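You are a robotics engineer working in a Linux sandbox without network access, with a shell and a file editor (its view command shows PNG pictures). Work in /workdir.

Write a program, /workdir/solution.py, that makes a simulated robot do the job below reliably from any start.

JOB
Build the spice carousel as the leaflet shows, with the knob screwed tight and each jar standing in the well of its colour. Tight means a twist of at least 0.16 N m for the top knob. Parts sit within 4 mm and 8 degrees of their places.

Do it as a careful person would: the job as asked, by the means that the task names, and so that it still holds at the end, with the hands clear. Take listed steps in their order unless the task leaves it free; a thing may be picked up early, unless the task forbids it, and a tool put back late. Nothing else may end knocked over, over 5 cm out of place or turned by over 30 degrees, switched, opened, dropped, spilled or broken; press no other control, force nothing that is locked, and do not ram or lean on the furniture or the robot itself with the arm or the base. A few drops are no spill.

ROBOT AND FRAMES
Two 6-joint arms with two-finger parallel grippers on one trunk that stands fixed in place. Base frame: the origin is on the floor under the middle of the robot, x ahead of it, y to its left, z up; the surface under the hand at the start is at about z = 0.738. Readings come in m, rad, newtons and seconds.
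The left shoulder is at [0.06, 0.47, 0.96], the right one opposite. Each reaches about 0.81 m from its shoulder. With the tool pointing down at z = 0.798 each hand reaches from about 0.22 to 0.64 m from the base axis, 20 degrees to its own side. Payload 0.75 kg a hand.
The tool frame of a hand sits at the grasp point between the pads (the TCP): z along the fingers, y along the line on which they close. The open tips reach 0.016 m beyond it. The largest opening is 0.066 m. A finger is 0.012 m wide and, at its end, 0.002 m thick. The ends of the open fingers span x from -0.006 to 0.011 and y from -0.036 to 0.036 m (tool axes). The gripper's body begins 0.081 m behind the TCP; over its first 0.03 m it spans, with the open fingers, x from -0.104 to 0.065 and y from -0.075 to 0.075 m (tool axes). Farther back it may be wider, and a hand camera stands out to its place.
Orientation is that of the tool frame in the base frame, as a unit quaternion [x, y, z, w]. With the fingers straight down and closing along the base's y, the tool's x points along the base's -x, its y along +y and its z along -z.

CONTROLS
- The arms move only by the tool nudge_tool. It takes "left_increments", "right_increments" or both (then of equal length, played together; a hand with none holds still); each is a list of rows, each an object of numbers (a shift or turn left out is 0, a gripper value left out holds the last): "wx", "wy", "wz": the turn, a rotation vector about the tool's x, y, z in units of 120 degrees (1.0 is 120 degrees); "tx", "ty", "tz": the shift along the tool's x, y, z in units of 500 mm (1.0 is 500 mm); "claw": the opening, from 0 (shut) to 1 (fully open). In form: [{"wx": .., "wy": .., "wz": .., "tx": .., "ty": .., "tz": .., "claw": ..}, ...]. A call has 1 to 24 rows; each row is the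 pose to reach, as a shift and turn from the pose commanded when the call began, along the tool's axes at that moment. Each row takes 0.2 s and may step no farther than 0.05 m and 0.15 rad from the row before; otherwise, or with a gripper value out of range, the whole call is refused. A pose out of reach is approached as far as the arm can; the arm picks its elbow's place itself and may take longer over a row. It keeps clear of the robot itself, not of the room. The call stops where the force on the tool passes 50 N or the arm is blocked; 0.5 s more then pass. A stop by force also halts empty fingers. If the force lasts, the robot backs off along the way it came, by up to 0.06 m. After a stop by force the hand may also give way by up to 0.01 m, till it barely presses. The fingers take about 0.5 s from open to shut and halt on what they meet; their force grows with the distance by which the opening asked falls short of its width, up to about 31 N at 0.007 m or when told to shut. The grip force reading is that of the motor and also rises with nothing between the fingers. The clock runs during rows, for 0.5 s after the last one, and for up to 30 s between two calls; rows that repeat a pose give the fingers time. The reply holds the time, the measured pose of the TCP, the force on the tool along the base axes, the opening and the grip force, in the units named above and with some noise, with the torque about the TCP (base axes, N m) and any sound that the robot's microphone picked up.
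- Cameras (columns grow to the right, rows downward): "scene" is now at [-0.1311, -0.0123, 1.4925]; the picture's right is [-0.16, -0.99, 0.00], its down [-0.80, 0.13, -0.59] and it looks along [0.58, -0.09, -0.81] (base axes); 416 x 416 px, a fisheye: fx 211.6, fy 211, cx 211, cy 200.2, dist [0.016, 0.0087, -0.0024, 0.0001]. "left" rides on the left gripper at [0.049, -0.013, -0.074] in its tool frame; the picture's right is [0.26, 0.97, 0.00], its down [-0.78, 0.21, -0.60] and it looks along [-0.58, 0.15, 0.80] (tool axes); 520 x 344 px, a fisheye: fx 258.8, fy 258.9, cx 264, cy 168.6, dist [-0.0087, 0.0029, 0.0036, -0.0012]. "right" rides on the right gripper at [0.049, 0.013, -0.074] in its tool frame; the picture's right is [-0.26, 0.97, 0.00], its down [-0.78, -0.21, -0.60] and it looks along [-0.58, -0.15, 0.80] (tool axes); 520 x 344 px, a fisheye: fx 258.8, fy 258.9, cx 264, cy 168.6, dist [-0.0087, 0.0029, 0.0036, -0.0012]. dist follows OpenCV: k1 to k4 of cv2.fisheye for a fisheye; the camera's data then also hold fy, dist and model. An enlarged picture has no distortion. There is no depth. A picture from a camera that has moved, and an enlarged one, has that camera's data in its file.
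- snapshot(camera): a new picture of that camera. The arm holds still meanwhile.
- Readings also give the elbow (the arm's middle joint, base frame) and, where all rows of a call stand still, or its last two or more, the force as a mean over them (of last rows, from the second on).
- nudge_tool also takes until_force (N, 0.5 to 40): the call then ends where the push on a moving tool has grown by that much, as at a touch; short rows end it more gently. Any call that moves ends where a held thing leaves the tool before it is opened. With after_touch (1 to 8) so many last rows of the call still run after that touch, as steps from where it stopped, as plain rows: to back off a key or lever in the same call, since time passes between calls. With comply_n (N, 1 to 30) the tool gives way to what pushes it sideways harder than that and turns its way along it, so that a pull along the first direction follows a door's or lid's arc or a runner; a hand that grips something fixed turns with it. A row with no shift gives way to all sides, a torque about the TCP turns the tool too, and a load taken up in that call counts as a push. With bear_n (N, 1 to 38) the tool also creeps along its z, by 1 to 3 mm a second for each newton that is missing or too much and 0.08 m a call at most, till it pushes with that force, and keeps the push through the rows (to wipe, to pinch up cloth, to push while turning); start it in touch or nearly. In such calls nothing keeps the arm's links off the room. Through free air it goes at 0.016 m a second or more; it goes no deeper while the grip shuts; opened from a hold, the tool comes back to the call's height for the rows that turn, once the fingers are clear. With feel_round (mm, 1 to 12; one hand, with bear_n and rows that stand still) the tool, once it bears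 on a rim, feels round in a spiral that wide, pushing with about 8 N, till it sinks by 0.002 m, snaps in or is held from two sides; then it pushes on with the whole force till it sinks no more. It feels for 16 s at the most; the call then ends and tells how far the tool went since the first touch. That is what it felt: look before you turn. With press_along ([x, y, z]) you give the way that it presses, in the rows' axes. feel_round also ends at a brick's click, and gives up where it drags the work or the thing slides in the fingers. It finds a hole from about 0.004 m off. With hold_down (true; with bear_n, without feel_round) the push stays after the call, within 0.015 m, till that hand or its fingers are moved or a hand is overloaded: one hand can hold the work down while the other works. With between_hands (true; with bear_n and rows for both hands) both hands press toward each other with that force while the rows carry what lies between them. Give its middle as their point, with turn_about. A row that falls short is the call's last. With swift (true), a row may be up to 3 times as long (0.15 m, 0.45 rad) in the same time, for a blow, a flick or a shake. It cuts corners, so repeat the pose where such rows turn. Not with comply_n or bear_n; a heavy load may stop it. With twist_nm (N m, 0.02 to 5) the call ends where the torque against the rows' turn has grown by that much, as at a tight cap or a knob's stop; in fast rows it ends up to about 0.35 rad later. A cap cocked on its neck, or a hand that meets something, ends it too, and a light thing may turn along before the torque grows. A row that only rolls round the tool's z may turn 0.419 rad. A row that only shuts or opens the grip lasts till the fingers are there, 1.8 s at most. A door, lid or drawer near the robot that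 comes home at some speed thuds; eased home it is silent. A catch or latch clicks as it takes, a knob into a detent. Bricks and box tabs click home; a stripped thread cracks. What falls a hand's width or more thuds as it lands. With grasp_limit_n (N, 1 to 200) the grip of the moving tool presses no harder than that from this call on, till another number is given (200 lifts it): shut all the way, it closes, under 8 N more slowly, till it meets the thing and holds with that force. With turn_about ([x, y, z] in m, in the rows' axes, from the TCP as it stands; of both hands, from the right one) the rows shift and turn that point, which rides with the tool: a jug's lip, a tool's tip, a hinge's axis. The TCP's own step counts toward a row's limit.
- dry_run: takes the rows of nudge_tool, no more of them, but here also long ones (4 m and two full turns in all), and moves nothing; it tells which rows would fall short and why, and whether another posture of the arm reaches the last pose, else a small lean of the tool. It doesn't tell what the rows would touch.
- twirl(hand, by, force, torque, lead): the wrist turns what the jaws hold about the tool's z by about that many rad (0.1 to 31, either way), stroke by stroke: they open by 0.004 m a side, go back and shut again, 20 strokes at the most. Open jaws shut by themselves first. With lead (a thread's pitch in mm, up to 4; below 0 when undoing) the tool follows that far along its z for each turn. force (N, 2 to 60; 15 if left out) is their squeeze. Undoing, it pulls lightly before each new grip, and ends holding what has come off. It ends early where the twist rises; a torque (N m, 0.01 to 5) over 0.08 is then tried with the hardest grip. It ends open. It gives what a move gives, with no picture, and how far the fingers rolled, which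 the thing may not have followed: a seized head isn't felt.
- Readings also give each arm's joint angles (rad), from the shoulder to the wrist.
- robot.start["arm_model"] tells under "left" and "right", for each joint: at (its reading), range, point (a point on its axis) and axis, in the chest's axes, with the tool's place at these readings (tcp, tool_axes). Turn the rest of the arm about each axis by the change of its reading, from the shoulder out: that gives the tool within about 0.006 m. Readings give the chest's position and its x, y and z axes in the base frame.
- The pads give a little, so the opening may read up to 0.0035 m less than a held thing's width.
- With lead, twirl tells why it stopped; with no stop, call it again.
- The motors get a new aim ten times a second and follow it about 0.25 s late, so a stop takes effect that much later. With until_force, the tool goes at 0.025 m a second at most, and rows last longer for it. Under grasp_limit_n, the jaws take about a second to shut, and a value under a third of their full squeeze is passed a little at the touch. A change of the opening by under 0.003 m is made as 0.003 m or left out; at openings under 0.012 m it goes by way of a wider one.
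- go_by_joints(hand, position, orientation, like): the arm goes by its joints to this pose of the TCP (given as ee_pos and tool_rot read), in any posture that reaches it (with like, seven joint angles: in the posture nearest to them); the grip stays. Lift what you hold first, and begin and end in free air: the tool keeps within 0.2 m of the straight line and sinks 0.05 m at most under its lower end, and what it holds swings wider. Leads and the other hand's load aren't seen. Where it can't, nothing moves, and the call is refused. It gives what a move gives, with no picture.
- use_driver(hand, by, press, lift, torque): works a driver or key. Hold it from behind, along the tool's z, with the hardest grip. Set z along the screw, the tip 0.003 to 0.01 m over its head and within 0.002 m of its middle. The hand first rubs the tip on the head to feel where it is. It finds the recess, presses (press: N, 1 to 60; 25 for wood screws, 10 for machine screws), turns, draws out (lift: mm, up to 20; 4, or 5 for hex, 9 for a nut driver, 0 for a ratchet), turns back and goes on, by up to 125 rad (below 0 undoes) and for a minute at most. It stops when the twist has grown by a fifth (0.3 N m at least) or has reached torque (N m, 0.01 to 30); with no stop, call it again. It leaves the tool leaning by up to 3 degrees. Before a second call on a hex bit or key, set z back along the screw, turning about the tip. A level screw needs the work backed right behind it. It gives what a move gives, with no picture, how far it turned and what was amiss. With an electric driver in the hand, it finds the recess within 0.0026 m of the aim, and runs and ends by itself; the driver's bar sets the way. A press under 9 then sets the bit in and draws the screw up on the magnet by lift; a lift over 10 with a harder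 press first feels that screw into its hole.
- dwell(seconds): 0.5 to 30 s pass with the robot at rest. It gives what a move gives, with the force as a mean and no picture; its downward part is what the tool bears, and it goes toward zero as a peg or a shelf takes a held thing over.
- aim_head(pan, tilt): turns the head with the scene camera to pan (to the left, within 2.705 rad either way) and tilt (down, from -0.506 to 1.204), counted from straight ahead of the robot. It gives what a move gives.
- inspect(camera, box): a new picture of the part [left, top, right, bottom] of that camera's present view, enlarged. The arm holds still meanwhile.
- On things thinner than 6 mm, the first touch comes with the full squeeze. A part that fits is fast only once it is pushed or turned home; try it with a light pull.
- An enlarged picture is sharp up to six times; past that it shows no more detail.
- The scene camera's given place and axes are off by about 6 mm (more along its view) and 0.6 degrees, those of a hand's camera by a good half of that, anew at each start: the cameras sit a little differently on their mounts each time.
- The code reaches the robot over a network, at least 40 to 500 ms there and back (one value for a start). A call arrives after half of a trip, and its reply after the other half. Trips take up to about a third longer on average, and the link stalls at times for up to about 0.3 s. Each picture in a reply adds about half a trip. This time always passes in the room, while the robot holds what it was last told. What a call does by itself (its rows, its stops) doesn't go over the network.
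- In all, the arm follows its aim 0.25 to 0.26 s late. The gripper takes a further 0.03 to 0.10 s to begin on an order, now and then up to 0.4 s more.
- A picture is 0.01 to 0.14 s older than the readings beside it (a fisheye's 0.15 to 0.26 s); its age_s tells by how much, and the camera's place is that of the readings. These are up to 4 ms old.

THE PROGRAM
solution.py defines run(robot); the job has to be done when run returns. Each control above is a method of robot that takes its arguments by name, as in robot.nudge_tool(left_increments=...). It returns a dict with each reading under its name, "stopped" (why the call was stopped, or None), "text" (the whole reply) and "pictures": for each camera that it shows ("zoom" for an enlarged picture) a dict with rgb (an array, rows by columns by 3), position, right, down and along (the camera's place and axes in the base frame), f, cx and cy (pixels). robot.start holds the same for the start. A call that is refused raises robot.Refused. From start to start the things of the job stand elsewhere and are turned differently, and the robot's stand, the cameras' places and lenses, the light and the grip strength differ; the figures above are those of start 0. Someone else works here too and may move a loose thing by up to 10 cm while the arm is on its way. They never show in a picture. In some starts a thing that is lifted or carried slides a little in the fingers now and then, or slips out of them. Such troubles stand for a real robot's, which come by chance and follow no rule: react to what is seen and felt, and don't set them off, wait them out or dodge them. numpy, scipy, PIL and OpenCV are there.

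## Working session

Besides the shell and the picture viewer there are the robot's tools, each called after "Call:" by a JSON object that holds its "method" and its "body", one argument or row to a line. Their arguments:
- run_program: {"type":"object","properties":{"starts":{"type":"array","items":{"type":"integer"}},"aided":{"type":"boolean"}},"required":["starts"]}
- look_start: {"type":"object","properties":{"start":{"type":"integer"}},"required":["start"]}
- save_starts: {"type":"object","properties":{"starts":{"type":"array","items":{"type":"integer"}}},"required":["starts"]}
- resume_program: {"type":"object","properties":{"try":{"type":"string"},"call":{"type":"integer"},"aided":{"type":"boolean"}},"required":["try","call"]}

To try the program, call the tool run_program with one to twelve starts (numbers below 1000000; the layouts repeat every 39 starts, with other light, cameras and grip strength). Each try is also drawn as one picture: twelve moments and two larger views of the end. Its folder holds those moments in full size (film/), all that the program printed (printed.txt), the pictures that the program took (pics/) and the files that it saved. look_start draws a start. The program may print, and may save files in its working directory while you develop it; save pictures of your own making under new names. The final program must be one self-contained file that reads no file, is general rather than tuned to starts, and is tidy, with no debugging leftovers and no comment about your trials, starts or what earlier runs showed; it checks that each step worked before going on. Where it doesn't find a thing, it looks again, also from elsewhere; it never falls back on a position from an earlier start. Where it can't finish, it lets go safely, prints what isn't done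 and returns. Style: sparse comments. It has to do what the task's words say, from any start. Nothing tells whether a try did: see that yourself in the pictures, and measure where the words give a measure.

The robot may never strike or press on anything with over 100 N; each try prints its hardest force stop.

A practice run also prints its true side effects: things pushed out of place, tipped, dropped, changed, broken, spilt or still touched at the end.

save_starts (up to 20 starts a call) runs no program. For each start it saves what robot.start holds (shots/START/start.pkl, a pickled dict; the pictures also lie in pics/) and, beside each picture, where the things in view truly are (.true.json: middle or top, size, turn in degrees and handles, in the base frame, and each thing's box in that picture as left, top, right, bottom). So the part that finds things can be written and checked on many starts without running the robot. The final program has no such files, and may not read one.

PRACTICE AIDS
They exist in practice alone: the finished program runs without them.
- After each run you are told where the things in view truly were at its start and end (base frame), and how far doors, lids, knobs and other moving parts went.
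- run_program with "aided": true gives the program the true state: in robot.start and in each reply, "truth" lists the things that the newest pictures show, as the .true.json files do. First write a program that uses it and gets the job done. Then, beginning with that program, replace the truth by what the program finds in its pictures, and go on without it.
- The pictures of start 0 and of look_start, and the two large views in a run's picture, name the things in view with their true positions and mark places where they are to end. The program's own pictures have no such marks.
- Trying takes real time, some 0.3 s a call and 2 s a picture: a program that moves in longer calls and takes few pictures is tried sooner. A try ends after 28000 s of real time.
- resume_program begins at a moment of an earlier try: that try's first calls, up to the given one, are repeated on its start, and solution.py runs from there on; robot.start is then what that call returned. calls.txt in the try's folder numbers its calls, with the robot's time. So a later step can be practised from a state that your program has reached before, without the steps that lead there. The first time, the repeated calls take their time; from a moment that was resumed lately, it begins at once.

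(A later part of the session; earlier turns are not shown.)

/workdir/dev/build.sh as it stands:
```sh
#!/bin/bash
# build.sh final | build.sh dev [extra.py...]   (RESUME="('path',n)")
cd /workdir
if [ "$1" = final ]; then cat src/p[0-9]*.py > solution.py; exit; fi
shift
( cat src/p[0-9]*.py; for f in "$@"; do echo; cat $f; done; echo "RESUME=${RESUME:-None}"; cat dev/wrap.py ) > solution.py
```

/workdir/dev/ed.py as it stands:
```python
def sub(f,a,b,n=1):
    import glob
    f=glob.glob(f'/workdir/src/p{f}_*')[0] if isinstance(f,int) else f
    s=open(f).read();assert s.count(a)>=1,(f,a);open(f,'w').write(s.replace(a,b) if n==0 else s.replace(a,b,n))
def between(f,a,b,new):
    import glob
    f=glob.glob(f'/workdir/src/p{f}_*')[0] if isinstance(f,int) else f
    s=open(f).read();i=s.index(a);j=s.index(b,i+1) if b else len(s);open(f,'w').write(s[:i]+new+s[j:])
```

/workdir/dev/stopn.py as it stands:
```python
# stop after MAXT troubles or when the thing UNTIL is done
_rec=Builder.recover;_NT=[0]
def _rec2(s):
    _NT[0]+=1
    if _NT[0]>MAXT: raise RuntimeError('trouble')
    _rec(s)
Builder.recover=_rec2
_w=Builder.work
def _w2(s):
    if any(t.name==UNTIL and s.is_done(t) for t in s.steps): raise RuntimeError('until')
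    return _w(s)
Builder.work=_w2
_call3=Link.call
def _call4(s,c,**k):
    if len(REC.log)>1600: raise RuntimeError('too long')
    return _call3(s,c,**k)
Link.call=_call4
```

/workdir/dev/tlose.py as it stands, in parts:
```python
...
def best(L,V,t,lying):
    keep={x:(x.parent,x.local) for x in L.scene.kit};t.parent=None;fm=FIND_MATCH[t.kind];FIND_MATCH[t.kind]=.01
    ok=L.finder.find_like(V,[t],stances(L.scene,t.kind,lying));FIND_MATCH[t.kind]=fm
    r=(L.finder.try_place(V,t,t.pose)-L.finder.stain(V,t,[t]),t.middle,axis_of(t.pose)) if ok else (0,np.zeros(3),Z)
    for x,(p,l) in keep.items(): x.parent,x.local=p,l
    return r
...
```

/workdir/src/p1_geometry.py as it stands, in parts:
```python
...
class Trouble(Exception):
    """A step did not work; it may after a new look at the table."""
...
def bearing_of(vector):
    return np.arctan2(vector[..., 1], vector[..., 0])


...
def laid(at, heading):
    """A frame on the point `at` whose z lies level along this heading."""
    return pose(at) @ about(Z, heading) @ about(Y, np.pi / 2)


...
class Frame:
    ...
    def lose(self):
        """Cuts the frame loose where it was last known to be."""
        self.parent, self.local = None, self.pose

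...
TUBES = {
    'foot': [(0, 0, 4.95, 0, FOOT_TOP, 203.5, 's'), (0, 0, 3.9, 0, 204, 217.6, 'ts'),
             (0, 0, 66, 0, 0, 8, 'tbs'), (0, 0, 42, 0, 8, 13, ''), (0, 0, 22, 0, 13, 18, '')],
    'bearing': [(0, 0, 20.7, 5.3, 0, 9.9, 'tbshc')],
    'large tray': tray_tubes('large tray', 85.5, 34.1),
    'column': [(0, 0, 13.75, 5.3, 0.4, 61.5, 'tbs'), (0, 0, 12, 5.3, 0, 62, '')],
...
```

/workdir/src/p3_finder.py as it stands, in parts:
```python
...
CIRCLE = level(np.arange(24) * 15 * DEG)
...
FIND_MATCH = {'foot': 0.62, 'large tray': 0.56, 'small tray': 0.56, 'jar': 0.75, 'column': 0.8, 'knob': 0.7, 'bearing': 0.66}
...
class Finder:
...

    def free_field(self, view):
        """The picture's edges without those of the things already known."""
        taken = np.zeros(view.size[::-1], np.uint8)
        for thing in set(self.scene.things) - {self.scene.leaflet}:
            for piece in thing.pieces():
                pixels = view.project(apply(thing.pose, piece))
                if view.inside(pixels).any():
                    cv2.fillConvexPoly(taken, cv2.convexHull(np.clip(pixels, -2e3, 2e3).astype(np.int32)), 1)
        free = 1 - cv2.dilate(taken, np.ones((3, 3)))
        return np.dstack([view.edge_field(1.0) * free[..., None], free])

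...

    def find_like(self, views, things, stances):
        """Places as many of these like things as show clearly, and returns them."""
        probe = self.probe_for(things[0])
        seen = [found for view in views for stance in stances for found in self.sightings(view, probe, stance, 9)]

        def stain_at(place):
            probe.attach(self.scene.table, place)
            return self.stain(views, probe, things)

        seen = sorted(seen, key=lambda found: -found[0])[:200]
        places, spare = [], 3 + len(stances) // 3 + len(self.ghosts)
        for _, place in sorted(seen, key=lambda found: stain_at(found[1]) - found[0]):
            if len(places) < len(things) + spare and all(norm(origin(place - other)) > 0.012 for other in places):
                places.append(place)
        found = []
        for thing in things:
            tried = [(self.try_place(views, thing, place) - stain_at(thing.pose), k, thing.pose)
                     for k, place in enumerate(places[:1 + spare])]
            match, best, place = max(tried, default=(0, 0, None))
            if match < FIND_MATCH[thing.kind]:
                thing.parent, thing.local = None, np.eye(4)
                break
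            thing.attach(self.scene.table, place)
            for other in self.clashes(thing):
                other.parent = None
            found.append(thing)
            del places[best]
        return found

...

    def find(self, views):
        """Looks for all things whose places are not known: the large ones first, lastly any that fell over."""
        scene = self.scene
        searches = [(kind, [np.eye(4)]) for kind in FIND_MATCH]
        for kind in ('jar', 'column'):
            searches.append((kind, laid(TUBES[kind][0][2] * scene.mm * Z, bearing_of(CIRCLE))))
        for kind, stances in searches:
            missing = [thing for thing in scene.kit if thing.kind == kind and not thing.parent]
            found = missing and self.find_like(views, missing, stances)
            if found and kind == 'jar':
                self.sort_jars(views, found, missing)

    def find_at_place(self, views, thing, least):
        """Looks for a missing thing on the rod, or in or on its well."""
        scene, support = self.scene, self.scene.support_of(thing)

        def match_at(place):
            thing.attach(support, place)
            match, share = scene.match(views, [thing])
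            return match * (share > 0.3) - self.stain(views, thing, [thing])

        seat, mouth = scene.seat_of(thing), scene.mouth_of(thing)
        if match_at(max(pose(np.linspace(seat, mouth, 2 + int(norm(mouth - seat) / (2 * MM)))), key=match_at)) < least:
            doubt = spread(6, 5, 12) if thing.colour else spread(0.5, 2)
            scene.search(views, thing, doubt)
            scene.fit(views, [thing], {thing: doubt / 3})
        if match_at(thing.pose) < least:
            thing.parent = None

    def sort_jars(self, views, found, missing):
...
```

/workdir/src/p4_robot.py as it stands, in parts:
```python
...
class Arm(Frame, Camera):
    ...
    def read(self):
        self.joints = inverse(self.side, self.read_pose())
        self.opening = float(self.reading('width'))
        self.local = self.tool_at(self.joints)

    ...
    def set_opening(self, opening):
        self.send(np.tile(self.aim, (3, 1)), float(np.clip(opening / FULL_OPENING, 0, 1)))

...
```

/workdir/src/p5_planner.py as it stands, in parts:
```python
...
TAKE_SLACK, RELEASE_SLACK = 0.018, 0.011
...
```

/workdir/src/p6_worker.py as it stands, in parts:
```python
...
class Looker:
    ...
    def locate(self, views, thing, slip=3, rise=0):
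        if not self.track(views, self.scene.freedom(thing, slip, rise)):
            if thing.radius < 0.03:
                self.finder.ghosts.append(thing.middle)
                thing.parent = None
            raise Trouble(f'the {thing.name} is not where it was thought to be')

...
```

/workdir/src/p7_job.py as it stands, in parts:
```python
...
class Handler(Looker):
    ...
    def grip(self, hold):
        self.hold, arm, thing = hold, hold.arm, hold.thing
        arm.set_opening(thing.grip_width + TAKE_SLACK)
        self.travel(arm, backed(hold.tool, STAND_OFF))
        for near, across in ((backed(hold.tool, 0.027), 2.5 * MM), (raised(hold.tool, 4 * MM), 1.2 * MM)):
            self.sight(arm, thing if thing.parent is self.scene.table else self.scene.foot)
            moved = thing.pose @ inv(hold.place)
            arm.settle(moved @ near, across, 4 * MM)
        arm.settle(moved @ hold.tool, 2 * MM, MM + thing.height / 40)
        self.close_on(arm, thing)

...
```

```bash
cat /tmp/a.txt /tmp/b.txt; cat /workdir/src/p5_planner.py
```

```text
039_start13 430 bear 0.78 colu 0.92 BAD knob 0.87 gree 0.78 whit 0.68 purp 0.79 blac 0.68 pink 0.78 | false blacL 0.49 blueL 0.44 blac 0.59 coluL 0.63 colu 0.55 knob 0.42 bear 0.53
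039_start14 403 bear 0.84 colu 0.99 BAD knob 0.91 red  0.79 whit 0.91 purp 0.88 blac 0.76 pink 0.80 | false blacL 0.64 blueL 0.64 blac 0.48 coluL 0.70 colu 0.70 knob 0.41 bear 0.43
039_start16 447 bear 0.84 colu 0.67 BAD knob 0.85 yell 0.69 gree 0.74 whit 0.79 oran 0.69 blac 0.74 | false blacL 0.51 blueL 0.24 blac 0.65 coluL 0.47 colu 0.34 knob 0.42 bear 0.43
039_start17 481 bear 0.76 colu 0.79 knob 0.76 red  0.81 yell 0.71 gree 0.76 blue 0.70 whit 0.86 blac 0.73 | false
# ---------------------------------------------------------------- planning

# How high the fingertips stand on each kind of thing, mm.
TIP_HEIGHT = {'foot': 38, 'bearing': 1.8, 'large tray': 20, 'column': 45, 'small tray': 58, 'knob': 6, 'jar': 50}
LEANS = np.array([0, 14, 27, 38, 49, 56, 64, -14]) * DEG
CROSSWISE = np.array([77, 90, 105, 120, 135]) * DEG
STAND_OFF, LEAST_GAP, GOOD_GAP = 0.07, 0.004, 0.014
HOVER, LIFT = 0.015, 0.025
TAKE_SLACK, RELEASE_SLACK = 0.018, 0.011
NOTHING = np.zeros((0, 3))

Hold = namedtuple('Hold', 'cost thing arm lean tool place blockers swept')
Move = namedtuple('Move', 'cost take put')
Spot = namedtuple('Spot', 'cost at blockers ground')


def cheapest(options):
    return min(filter(None, options), key=lambda option: option.cost, default=None)


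def backed(tool, by):
    return tool @ pose(np.multiply.outer(by, -Z))


def raised(frame, by):
    return shifted(frame, np.multiply.outer(by, Z))


def strain(joints):
    """How awkward a posture is; infinite where the arm cannot take it well."""
    margin = np.minimum(joints - JOINT_LOW, JOINT_HIGH - joints)
    cost = 0.5 * np.exp(-margin.clip(0) / 0.2).sum(-1) + 0.08 * (joints[..., [3, 5]] ** 2).sum(-1)
    return np.where(margin.min(-1) > 0, cost, np.inf)


class Planner:
    def __init__(self, scene, arms):
        self.scene, self.arms = scene, arms
        self.borders, self.failed_holds, self.hemmed_in = None, [], Counter()

    def mark_table(self):
        """Takes the table to reach at least as far as the things on it."""
        feet = np.vstack([apply(thing.pose, thing.skin()) for thing in self.scene.things if not thing.lying])
        self.borders = ConvexHull(feet[:, :2]).equations

    def table_spots(self, radius):
        spots = np.array(list(itertools.product(*map(np.arange, *WORK_AREA, (0.012, 0.012)), self.scene.table.at[2:])))
        return spots[(spots[:, :2] @ self.borders[:, :2].T + self.borders[:, 2]).max(1) < -radius]

    def loose(self, thing):
        return thing.parent is self.scene.table and thing not in (self.scene.foot, self.scene.leaflet)

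    def sweep(self, arm, joints, opening, load=NOTHING):
        """Points on the hand, its load and the underside of the forearm along these postures."""
        hand = apply(arm.tool_at(joints), np.vstack([hand_skin(arm.side, round(opening / MM)), load]))
        elbow, wrist, _ = forward(arm.side, joints + arm.error[:6])
        shell = 0.04 * np.vstack([CIRCLE[::3], unit(CIRCLE[::3] - Z), -Z])
        forearm = np.linspace(wrist, elbow, 11)[:6, :, None] + shell
        return np.vstack([hand.reshape(-1, 3), forearm.reshape(-1, 3)])

    def gaps(self, points, things):
        """The room between the points and each thing, and lastly the table or the robot's own deck."""
        gaps = []
        for thing in things:
            near = points[abs(points[:, 1] - thing.middle[1]) < thing.bulk + 0.03]
            near = near[norm(near - thing.middle, axis=1) < thing.bulk + 0.03]
            gaps.append(thing.distance(near).min() if len(near) else 0.03)
        x, _, z = points.T
        return np.array(gaps + [min(z.min() - self.scene.table.at[2], np.maximum(x - DECK_FRONT, z - DECK_TOP).min())])

    def tools_on(self, thing, place, lean):
        """The tool's poses all round a thing at this place, leaning so far from its axis."""
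        height = TIP_HEIGHT[thing.kind] * self.scene.mm + 6 * MM * (np.cos(lean) + abs(np.sin(lean)))
        tool = about(Y, np.pi - lean) @ pose(-PAD * (thing.kind != 'foot'))
        return place @ pose(height * Z) @ about(Z, np.arange(0, 360, 10) * DEG) @ tool

    def hold(self, arm, thing, place, lean, way, slack):
        """The best way to stand the hand on a thing that comes or goes straight along `way`."""
        tools = self.tools_on(thing, place, lean)[:, None]
        empty = arm.joints_for(backed(tools, np.linspace(0, STAND_OFF, 4)))
        laden = arm.joints_for(shifted(tools, np.linspace(0, way, 2 + int(norm(way) / 0.03))))
        strains = np.hstack([strain(empty), strain(laden)]).max(1) + 0.3 * abs(lean - 20 * DEG)
        failed = [old for old in self.failed_holds if (old.thing, old.arm) == (thing, arm)]
        alike = [old for old in failed if old.lean == lean]
        if sum(norm(origin(old.place - place)) < 0.02 for old in alike) > 1 and self.loose(thing):
            return None
        strains += 0.2 * len(alike) ** 2 + 0.05 * len(failed) ** 2
        others, best = self.scene.others(thing), None
        for k in np.argsort(strains):
            if strains[k] >= (best.cost if best else np.inf):
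                break
            swept = np.vstack([self.sweep(arm, empty[k], thing.grip_width + slack),
                               self.sweep(arm, laden[k, 1:], thing.grip_width)])
            *gaps, over_table = self.gaps(swept, others)
            blockers = [other for other, gap in zip(others, gaps) if gap < LEAST_GAP]
            if over_table > MM and all(map(self.loose, blockers)):
                cost = strains[k] + 2 * np.clip(1 - min(gaps) / GOOD_GAP, 0, 1)
                cost += sum(3 + 40 * other.radius + 10 * self.hemmed_in[other] for other in blockers)
                best = cheapest([best, Hold(cost, thing, arm, lean, tools[k, 0], place, blockers, swept)])
        return best

    def takes(self, thing, place, leans=LEANS):
        holds = {(arm, lean): self.hold(arm, thing, place, lean, LIFT * Z, TAKE_SLACK) for arm in self.arms for lean in leans}
        return {way: hold for way, hold in holds.items() if hold}

    def puts(self, thing, place, rise, ways):
        holds = {(arm, lean): self.hold(arm, thing, place, lean, rise * Z, RELEASE_SLACK) for arm, lean in ways}
        return {way: hold for way, hold in holds.items() if hold}

    def drag(self, way):
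        foot = self.scene.foot
        return cheapest(self.hold(arm, foot, foot.pose, lean, way, TAKE_SLACK) for arm in self.arms for lean in LEANS[4:6])

    def twist(self, arm, thing, place):
        """Angles that turn the held thing to and fro at this place, as far as the hand has room."""
        limits = []
        for turns in np.outer([1, -1], np.arange(4, 29, 4) * DEG):
            joints = arm.joints_for(place @ about(Z, turns) @ inv(thing.local))
            others = [other for other in self.scene.others(arm) if other is not self.scene.foot]
            fits = [np.isfinite(strain(one)) and self.gaps(self.sweep(arm, one[None], arm.opening), others).min() > LEAST_GAP
                    for one in joints[1:]]
            limits.append(turns[(fits + [False]).index(False)])
        return np.interp(np.arange(17), [0, 4, 12, 16], [0, *limits, 0])

    @staticmethod
    def pair(takes, puts):
        return cheapest(Move(takes[way].cost + puts[way].cost, takes[way], puts[way]) for way in takes if way in puts)

    def free_spots(self, thing, keep_clear, stages):
        """Places on the table for a thing, the best first: near, roomy and in easy reach at each stage."""
        spots = self.table_spots(min(thing.radius, 0.045))
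        low = keep_clear[keep_clear[:, 2] < self.scene.table.at[2] + thing.height + GOOD_GAP]
        taken = np.vstack([apply(other.pose, other.skin()) for other in self.scene.others(thing)])
        room, leeway = (cKDTree(points[:, :2]).query(spots[:, :2])[0] - (thing.bulk if thing.lying else thing.radius)
                        for points in (taken, low))
        free = np.minimum(room, leeway) > GOOD_GAP
        cost = 0.5 * norm(spots - thing.at, axis=1) - 4 * room.clip(0, 0.07)
        for ways in stages:
            cost += 5 * np.min([abs(arm.reach(spots) - 0.43 - 0.2 * np.sin(lean)) - 0.12 for arm, lean in ways], 0).clip(0)
        chosen = []
        for spot in spots[free][np.argsort(cost[free])]:
            if len(chosen) < 12 and all(norm(spot - other) > 0.05 for other in chosen):
                chosen.append(spot)
        return [pose(spot) for spot in chosen]

    def aside(self, thing, keep_clear, onward=None, takes=None):
        """A move to a free spot; with `onward`, to one from which one of these holds can follow."""
        takes, moves = takes or self.takes(thing, thing.pose), []
        for place in self.free_spots(thing, keep_clear, filter(None, (takes, onward))):
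            move = self.pair(takes, self.puts(thing, place, LIFT, takes))
            if move and onward:
                after = self.pair(self.takes(thing, place, {lean for _, lean in onward}), onward)
                move = after and move._replace(cost=move.cost + after.cost)
            if move and not move.put.blockers:
                moves.append(move)
            if len(moves) == 2:
                break
        return cheapest(moves)

    def relay(self, thing, keep_clear, puts):
        """A move that lets one of these holds follow, or at least hands the thing to their arm."""
        any_lean = {(arm, lean): hold for (arm, _), hold in puts.items() for lean in LEANS}
        return self.aside(thing, keep_clear, puts) or self.aside(thing, keep_clear, any_lean)

    def lay_anew(self, thing, keep_clear):
        """A move that lays a fallen thing down again where it can be stood up."""
        takes = self.takes(thing, thing.pose, CROSSWISE)
        for spot, heading in itertools.product(self.free_spots(thing, keep_clear, []), bearing_of(CIRCLE[::3])):
            place = laid(origin(spot) + thing.radius * Z - thing.height / 2 * level(heading), heading)
            move = self.pair(takes, self.puts(thing, place, LIFT, takes))
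            if move and not move.put.blockers and len(self.takes(thing, place)) > 1:
                return move
        return None

    def route(self, arm, goal):
        """Legs of joint angles from where the arm is to the goal, as low as keeps clear of everything."""
        held, others = self.scene.riding(arm), self.scene.others(arm)
        load = np.vstack([NOTHING] + [apply(inv(arm.pose) @ thing.pose, thing.skin()) for thing in held])
        ends = np.array([arm.joints, goal])
        tools = arm.tool_at(ends)
        at_ends = self.gaps(self.sweep(arm, ends, arm.opening, load), others) - 2 * MM

        def clear(leg, room):
            swept = self.sweep(arm, paced(arm.side, leg, 0.015, 0.1), arm.opening, load)
            return (self.gaps(swept, others) >= np.minimum(at_ends, room)).all()

        def exits(tool, height, room):
            moves = np.vstack([0 * X, 0.06 * CIRCLE[::4]]) + max(height - origin(tool)[2], 0) * Z
            legs = (arm.joints_for(shifted(tool, np.linspace(0, move, 6))).clip(JOINT_LOW, JOINT_HIGH) for move in moves)
            return [leg for leg in legs if clear(leg, room)]

        for room, rise in itertools.product((0.022, 0.012, 0.005), (0, 0.04, 0.08, 0.13, 0.18, 0.24, 0.3)):
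            firsts, lasts = (exits(tool, origin(tools)[:, 2].min() + rise, room) for tool in tools)
            for first, last in itertools.product(firsts[:1 if room > 0.02 else 4], lasts[:1 if rise < 0.08 else 7]):
                across = np.array([first[-1], last[-1]])
                if clear(across, room):
                    return first, across, last[::-1]
        raise Trouble(f'the {arm.name} arm finds no free way')

    def stands_over(self, arm, spot):
        """Whether the hand could stand upright over the rod here, with some reach to spare."""
        over = spot + 0.025 * unit((spot - arm.shoulder) * [1, 1, 0]) + (self.scene.foot.height + HOVER) * Z
        return np.isfinite(strain(arm.joints_for(self.tools_on(self.scene.parts['knob'], pose(over), 0)))).mean() > 0.5

    def work_spots(self):
        """Places for the foot where one hand can turn the knob and the other reaches the rod too."""
        scene, foot, knob, options = self.scene, self.scene.foot, self.scene.parts['knob'], []
        spots = np.vstack([foot.at, self.table_spots(foot.radius - 0.01)])
        for spot in spots[scene.leaflet.distance(spots) > 0.1] if scene.leaflet.known else spots:
            near, far = sorted(self.arms, key=lambda arm: arm.reach(spot))
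            if far.reach(spot) > 0.66 or not self.stands_over(near, spot):
                continue
            ground = np.vstack([*np.linspace(foot.at, spot, 20)[:, None] + foot.radius * CIRCLE, self.surround(spot)])
            blockers = [other for other in filter(self.loose, scene.kit) if other.distance(ground).min() < 0.01]
            cost = norm(spot - foot.at) + 2.5 * far.reach(spot) + 0.15 * (near.reach(knob.at) > max(far.reach(knob.at), 0.58))
            cost += sum(0.03 + other.radius + self.hemmed_in[other] for other in blockers)
            options.append(Spot(cost, spot, blockers, ground))
        return sorted(options, key=lambda option: option.cost)

    def surround(self, spot):
        """Points that cover the ground which the carousel needs."""
        radius = self.scene.parts['large tray'].radius + 0.012
        return spot + np.vstack([share * radius * CIRCLE for share in (0.25, 0.5, 0.75, 1)])
```

```bash
cd /workdir && cat /tmp/a.txt | tail -3; kill -- -$(cat /tmp/bash_jobs.1000/5e599c866b39/pid) 2>/dev/null; cat > /tmp/e.py <<'E'
exec(open('/workdir/dev/ed.py').read())
sub(3,"def find_like(self, views, things, stances):","def find_like(self, views, things, stances, least):")
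sub(3,"if match < FIND_MATCH[thing.kind]:","if match < least:")
between(3,"    def find(self, views):","    def find_at_place",'''    def find(self, views):
        """Looks for all missing things: the large ones first, lastly small ones that show less well or fell over."""
        scene = self.scene
        searches = [(kind, [np.eye(4)], least) for kind, least in FIND_MATCH.items()]
        for kind in ('jar', 'column', 'knob', 'bearing'):
            fallen = laid(TUBES[kind][0][2] * scene.mm * Z, bearing_of(CIRCLE)) if kind in ('jar', 'column') else []
            searches.append((kind, [np.eye(4), *fallen], FIND_MATCH[kind] - 0.13))
        for kind, stances, least in searches:
            missing = [thing for thing in scene.kit if thing.kind == kind and not thing.parent]
            found = missing and self.find_like(views, missing, stances, least)
            if found and kind == 'jar':
                self.sort_jars(views, found, missing)

''')
sub(3,'''    def free_field(self, view):''','''    def disbelieve(self, thing):
        if thing.radius < 0.03:
            self.ghosts.append(thing.middle)
            thing.lose()

    def free_field(self, view):''')
sub(6,'''            if thing.radius < 0.03:
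                self.finder.ghosts.append(thing.middle)
                thing.parent = None
''','''            self.finder.disbelieve(thing)
''')
sub(7,'''            arm.set_opening(thing.grip_width + TAKE_SLACK)
            raise Trouble(f'the fingers missed''','''            arm.set_opening(thing.grip_width + TAKE_SLACK)
            self.finder.disbelieve(thing)
            raise Trouble(f'the fingers missed''')
sub('/workdir/dev/tlose.py',"stances(L.scene,t.kind,lying))","stances(L.scene,t.kind,lying),.01)")
E
python3 /tmp/e.py; cat src/p4_robot.py
```

```text
039_start13 430 bear 0.78 colu 0.92 BAD knob 0.87 gree 0.78 whit 0.68 purp 0.79 blac 0.68 pink 0.78 | false blacL 0.49 blueL 0.44 blac 0.59 coluL 0.63 colu 0.55 knob 0.42 bear 0.53
039_start14 403 bear 0.84 colu 0.99 BAD knob 0.91 red  0.79 whit 0.91 purp 0.88 blac 0.76 pink 0.80 | false blacL 0.64 blueL 0.64 blac 0.48 coluL 0.70 colu 0.70 knob 0.41 bear 0.43
038_start13 199 bear 0.78 colu 0.98 knob 0.86 | false blacL 0.50 blueL 0.38 blac 0.64 coluL 0.62 colu 0.55 knob 0.42 bear 0.53
# ---------------------------------------------------------------- driving the robot

class Link:
    """The robot and its newest readings."""

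    def __init__(self, robot):
        self.robot, self.readings = robot, dict(robot.start)

    def call(self, control, **arguments):
        try:
            reply = getattr(self.robot, control)(**arguments)
        except self.robot.Refused as refusal:
            raise Trouble(f'{control} was refused: {refusal}') from refusal
        self.readings.update(reply)
        return reply


class Camera:
    """A camera with the errors of whatever carries it."""

    def look(self):
        self.wide = self.view_of(self.link.call('snapshot', camera=self.name)['pictures'][self.name])
        return self.wide

    def enlarge(self, point, radius):
        """An enlarged picture of a ball in the last full one."""
        wide = self.wide
        half = int(np.clip(wide.focal[0] * np.arctan2(radius, norm(point - wide.at)), 22, 160))
        left, top = np.clip(wide.project(point) - half, 0, wide.size - 2 * half).astype(int).tolist()
        reply = self.link.call('inspect', camera=self.name, box=[left, top, left + 2 * half, top + 2 * half])
        return self.view_of(reply['pictures']['zoom'])


class Head(Camera):
    name = 'scene'
    error_doubt = spread(6, 10, 0.6, 0.6)

    def __init__(self, link, arms):
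        self.link, self.arms, self.error = link, arms, np.zeros(6)

    def camera_pose(self, view, error):
        return view.given @ pose(error[..., :3], error[..., 3:])

    def view_of(self, picture):
        return View(picture, self, blocks=[block for arm in self.arms for block in arm.hand() + arm.limbs()])


class Lag:
    """Learns how far each joint rests from its aim, by its load and the way it came."""
    noise = np.array([1, 1.2, 1.5, 3, 3, 3]) * 1e-3

    def __init__(self):
        self.weights = np.array([[0, -3, 0, 0], [8, -3, 1.7, -1.7], [8, -4, 0, 0],
                                 [0, -2, 0, 0], [2, -3, 0, 0], [0, -3, 0, 0]]) * 1e-3
        self.doubt = np.tile(np.diag([3e-3, 2e-3, 7e-4, 7e-4]) ** 2, (6, 1, 1))

    @staticmethod
    def features(joints, ways):
        loads = joint_loads(joints)
        return np.stack([np.ones_like(ways), ways, loads, ways * abs(loads)], -1)

    def __call__(self, joints, ways):
        return (self.features(joints, ways) * self.weights).sum(-1)

    def learn(self, joints, ways, lags, moved):
        features, surprise = self.features(joints, ways), lags - self(joints, ways)
        self.doubt[:, 0, 0] += 5e-4 ** 2
        for k in np.flatnonzero(moved | (surprise * ways < 0)):
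            reach = self.doubt[k] @ features[k]
            gain = reach / (features[k] @ reach + self.noise[k] ** 2)
            self.weights[k] += gain * surprise[k]
            self.doubt[k] -= np.outer(gain, reach)


class Arm(Frame, Camera):
    """As a frame, the true pose of the tool. The errors are those of the joints' zeros,
    their sag under load, the shoulder's place and the camera's seat."""
    error_doubt = np.r_[np.array([1.2, 1.2, 1.2, 3, 3, 3, 0, 0.05, 0.15, 0.3, 0.3, 0]) * DEG,
                        np.full(3, 6 * MM), spread(3, 4, 0.3, 0.3)]

    def __init__(self, link, name):
        super().__init__()
        self.link, self.name, self.side = link, name, 1 if name == 'right' else -1
        self.error, self.sunk, self.lag = np.zeros(len(self.error_doubt)), 0.0, Lag()
        self.error[7:9] = 0.02 * DEG, 0.15 * DEG
        self.shoulder = shoulder_of(self.side)
        self.mount = inv(self.read_pose()) @ given_pose(link.readings['pictures'][name])
        self.rest = inverse(self.side, pose(self.shoulder + [0.25, 0, 0.15], np.pi * Y))
        self.lose_aim()

    def reading(self, what):
        return np.array(self.link.readings[f'{self.name}_{what}'])

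    def read_pose(self):
        return pose(self.reading('ee_pos'), Rotation.from_quat(self.reading('tool_rot')).as_rotvec())

    def read(self):
        self.joints = inverse(self.side, self.read_pose())
        self.opening = float(self.reading('width'))
        self.local = self.tool_at(self.joints)

    def lose_aim(self):
        self.read()
        self.ways, self.aim_known = np.zeros(6), False
        self.aim = self.joints - self.lag(self.joints, self.ways)

    def sink(self, by):
        """Notes that, in its present posture, the hand is so much lower than was thought."""
        self.error[14] -= by
        self.sunk += by
        self.local = self.tool_at(self.joints)

    def tool_at(self, joints, error=None):
        error = self.error if error is None else error
        true = joints + error[..., :6] + error[..., 6:12] * joint_loads(joints)
        return shifted(forward(self.side, true)[2], error[..., 12:15])

    def joints_for(self, tool):
        joints = inverse(self.side, shifted(tool, -self.error[12:15])) - self.error[:6]
        return joints - self.error[6:12] * joint_loads(joints - self.error[6:12] * joint_loads(joints))

    def reach(self, points):
        return norm((points - self.shoulder - self.error[12:15])[..., :2], axis=-1)

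    def camera_pose(self, view, error):
        seat = inv(forward(self.side, view.joints)[2]) @ view.given
        return self.tool_at(view.joints, error) @ seat @ pose(error[..., 15:18], error[..., 18:])

    def hand(self):
        return [apply(self.pose, block) for block in hand_blocks(self.side, round(self.opening / MM))]

    def limbs(self):
        elbow, wrist, _ = forward(self.side, self.joints + self.error[:6])
        cube = box(*[(-40, 40)] * 3)
        return [np.vstack([elbow + cube, end + cube]) for end in (self.shoulder, wrist)]

    def view_of(self, picture):
        return View(picture, self, self.joints, self.hand()[:-1])

    def act(self, control, **arguments):
        reply = self.link.call(control, **arguments)
        self.read()
        if reply['stopped']:
            self.lose_aim()
            raise Trouble(f'the {self.name} arm stopped: {reply["stopped"]}')
        self.aim_known &= 'out of reach' not in reply['text']
        return reply

    def look(self):
        self.act('dwell', seconds=0.8)
        return super().look()

    def send(self, aims, claw=None, **options):
        for first in range(0, len(aims), 24):
            part = aims[first:first + 24]
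            moves = inv(forward(self.side, self.aim)[2]) @ forward(self.side, part)[2]
            values = np.hstack([origin(moves) / 0.5, turn_of(moves) / (120 * DEG)])
            rows = [dict(zip(('tx', 'ty', 'tz', 'wx', 'wy', 'wz'), row)) for row in values.tolist()]
            if claw is not None:
                rows[0]['claw'] = claw
            self.act('nudge_tool', **{f'{self.name}_increments': rows}, **options)
            self.aim = part[-1]

    def follow(self, legs, pace=0.028, touching=False, press=0.0, **options):
        """Goes along legs of joint angles by `pace` metres a row, with the joints' lag made up for."""
        path = self.joints[None]
        for leg in legs:
            path = np.vstack([path, paced(self.side, np.vstack([path[-1], leg]), pace, 0.1)])
        path = path[1:]
        aims, ways, turned_at = [], self.ways, path[0]
        for here, there in zip(path, path[1:]):
            onward = np.where(abs(there - here) > 4e-4, np.sign(there - here), ways)
            if (onward != ways)[:3].any() and pace < 0.02:
                aims.append(here - self.lag(here, onward))
            ways, turned_at = onward, np.where(onward != ways, here, turned_at)
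            aims.append(there - self.lag(there, ways))
        aims = np.vstack([self.aim, aims - press * yield_per_newton(self.side, np.array(aims))])
        aims = [paced(self.side, aims[k:k + 2], 0.045, 0.135)[1:] for k in range(len(aims) - 1)]
        self.send(np.vstack(aims), **options)
        self.ways, moved = ways, (self.joints - turned_at) * ways > 2e-3
        if touching:
            return
        if self.aim_known:
            self.lag.learn(self.joints, ways, self.joints - self.aim, moved)
        else:
            self.aim = np.where(moved, self.joints - self.lag(self.joints, ways), self.aim)

    def line(self, goal):
        """Joint angles along the straight way to this pose of the tool, as near as the joints allow."""
        move = inv(self.pose) @ goal
        shares = np.linspace(0, 1, 2 + int(norm(origin(move)) / 0.01 + norm(turn_of(move)) / 0.05))[1:, None]
        return within_stops(self.joints_for(self.pose @ pose(shares * origin(move), shares * turn_of(move))))

    def slide(self, goal, pace=0.008, touching=False):
        self.follow([self.line(goal)], pace, touching)

    def haul(self, goal, lift):
        """Drags a heavy thing while bearing `lift` newtons of it, aiming ahead by as much as the joints give way."""
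        start, way, lead = self.pose, self.miss(goal), np.zeros(3)
        self.relax(-lift)
        for share in np.r_[np.arange(0, 1, 0.01 / norm(way))[1:], np.ones(8)]:
            tool = shifted(start, share * way)
            joints = within_stops(self.joints_for(shifted(tool, lead)))
            aim = joints - self.lag(joints, self.ways) + lift * yield_per_newton(self.side, joints)
            self.send(paced(self.side, np.array([self.aim, aim]), 0.005, 0.1)[1:])
            miss = self.miss(tool) * [1, 1, 0]
            if share == 1 and norm(miss) < 5 * MM:
                return
            lead = np.clip(lead + min(0.4 * norm(miss), 6 * MM) * unit(miss), -0.06, 0.06)

    def miss(self, goal, point=PAD):
        return (apply(goal, point[None]) - apply(self.pose, point[None]))[0]

    def trim(self, point, shift):
        """Shifts a point of the tool a little sideways by the waist and the wrist, which stick least."""
        shares = np.array([0.4, 0, 0, 1, 1, 0])
        spots = apply(self.tool_at(self.joints + 1e-6 * np.eye(7, 6)), point[None])[:, 0, :2]
        slopes = (spots[:6] - spots[6]).T / 1e-6 * shares
        self.follow([self.joints + shares * np.linalg.solve(slopes.T @ slopes + 1e-3 * np.eye(6), shift[:2] @ slopes)])

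    def settle(self, goal, across, along, point=PAD, tries=3):
        """Goes on till this point of the tool is so near its goal, across and along the vertical."""
        self.slide(goal)
        for _ in range(tries):
            miss = self.miss(goal, point)
            if abs(miss[2]) > along or norm(miss[:2]) > 4 * MM:
                self.slide(goal)
            elif norm(miss[:2]) > across:
                self.trim(point, miss)
        if norm(self.miss(goal, point) * [1, 1, 0.5]) > 5 * MM:
            raise Trouble(f'the {self.name} hand is held up')

    def relax(self, press=0.0):
        """Stops pushing on whatever the hand touches, but for this force downward."""
        self.ways = np.zeros(6)
        self.follow([self.joints], touching=True, press=press)

    def spin(self, to, step, **options):
        """Turns the last joint alone, clockwise for a growing angle; tells whether a twist stopped it."""
        aims = np.tile(self.aim, (2 + int(abs(self.side * to - self.aim[5]) / step), 1))
        aims[:, 5] = np.linspace(self.aim[5], self.side * to, len(aims))
        try:
            self.send(aims[1:], **options)
        except Trouble as trouble:
            if 'torque grew' not in str(trouble):
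                raise
            self.aim = self.joints
            return True
        return False

    def turn_on(self, by):
        """Turns clockwise a little, and returns the twist that the wrist then bears."""
        self.spin(self.side * self.aim[5] + by, 0.015)
        self.act('dwell', seconds=0.8)
        return self.reading('torque')[2]

    def set_opening(self, opening):
        self.send(np.tile(self.aim, (3, 1)), float(np.clip(opening / FULL_OPENING, 0, 1)))

    def find_aim(self):
        """Gives the motors a known aim again; the hand has to be in free air."""
        tool = forward(self.side, self.aim)[2]
        self.act('go_by_joints', hand=self.name, position=origin(tool).tolist(),
                 orientation=Rotation.from_matrix(tool[:3, :3]).as_quat().tolist(),
                 like=np.insert(self.aim, 2, 0).tolist())
        self.aim_known = True


def within_stops(joints):
    return joints.clip(JOINT_LOW - 0.08, JOINT_HIGH + 0.015)


def paced(side, corners, shift, turn):
    """A path of joint angles cut into even steps of at most this shift and turn."""
    fine = np.vstack([np.linspace(here, there, 2 + int(abs(there - here).max() / 0.05))[:-1]
                      for here, there in zip(corners, corners[1:])] + [corners[-1]])
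    tools = forward(side, fine)[2]
    moves = inv(tools[:-1]) @ tools[1:]
    costs = np.max([norm(origin(moves), axis=1) / shift, norm(turn_of(moves), axis=1) / turn,
                    abs(np.diff(fine, axis=0)).max(1) / turn], 0)
    spent = np.r_[0, np.cumsum(costs + 1e-9)]
    steps = np.linspace(0, spent[-1], 2 + int(spent[-1]))
    return np.column_stack([np.interp(steps, spent, joint) for joint in fine.T])
```

```bash
cd /workdir && echo "MAXT=5;UNTIL=''" > /tmp/o.py; dev/build.sh dev dev/trace.py /tmp/o.py dev/stopn.py; python3 -c "
exec(open('/workdir/solution.py').read())"
```

```text
(no output)
```

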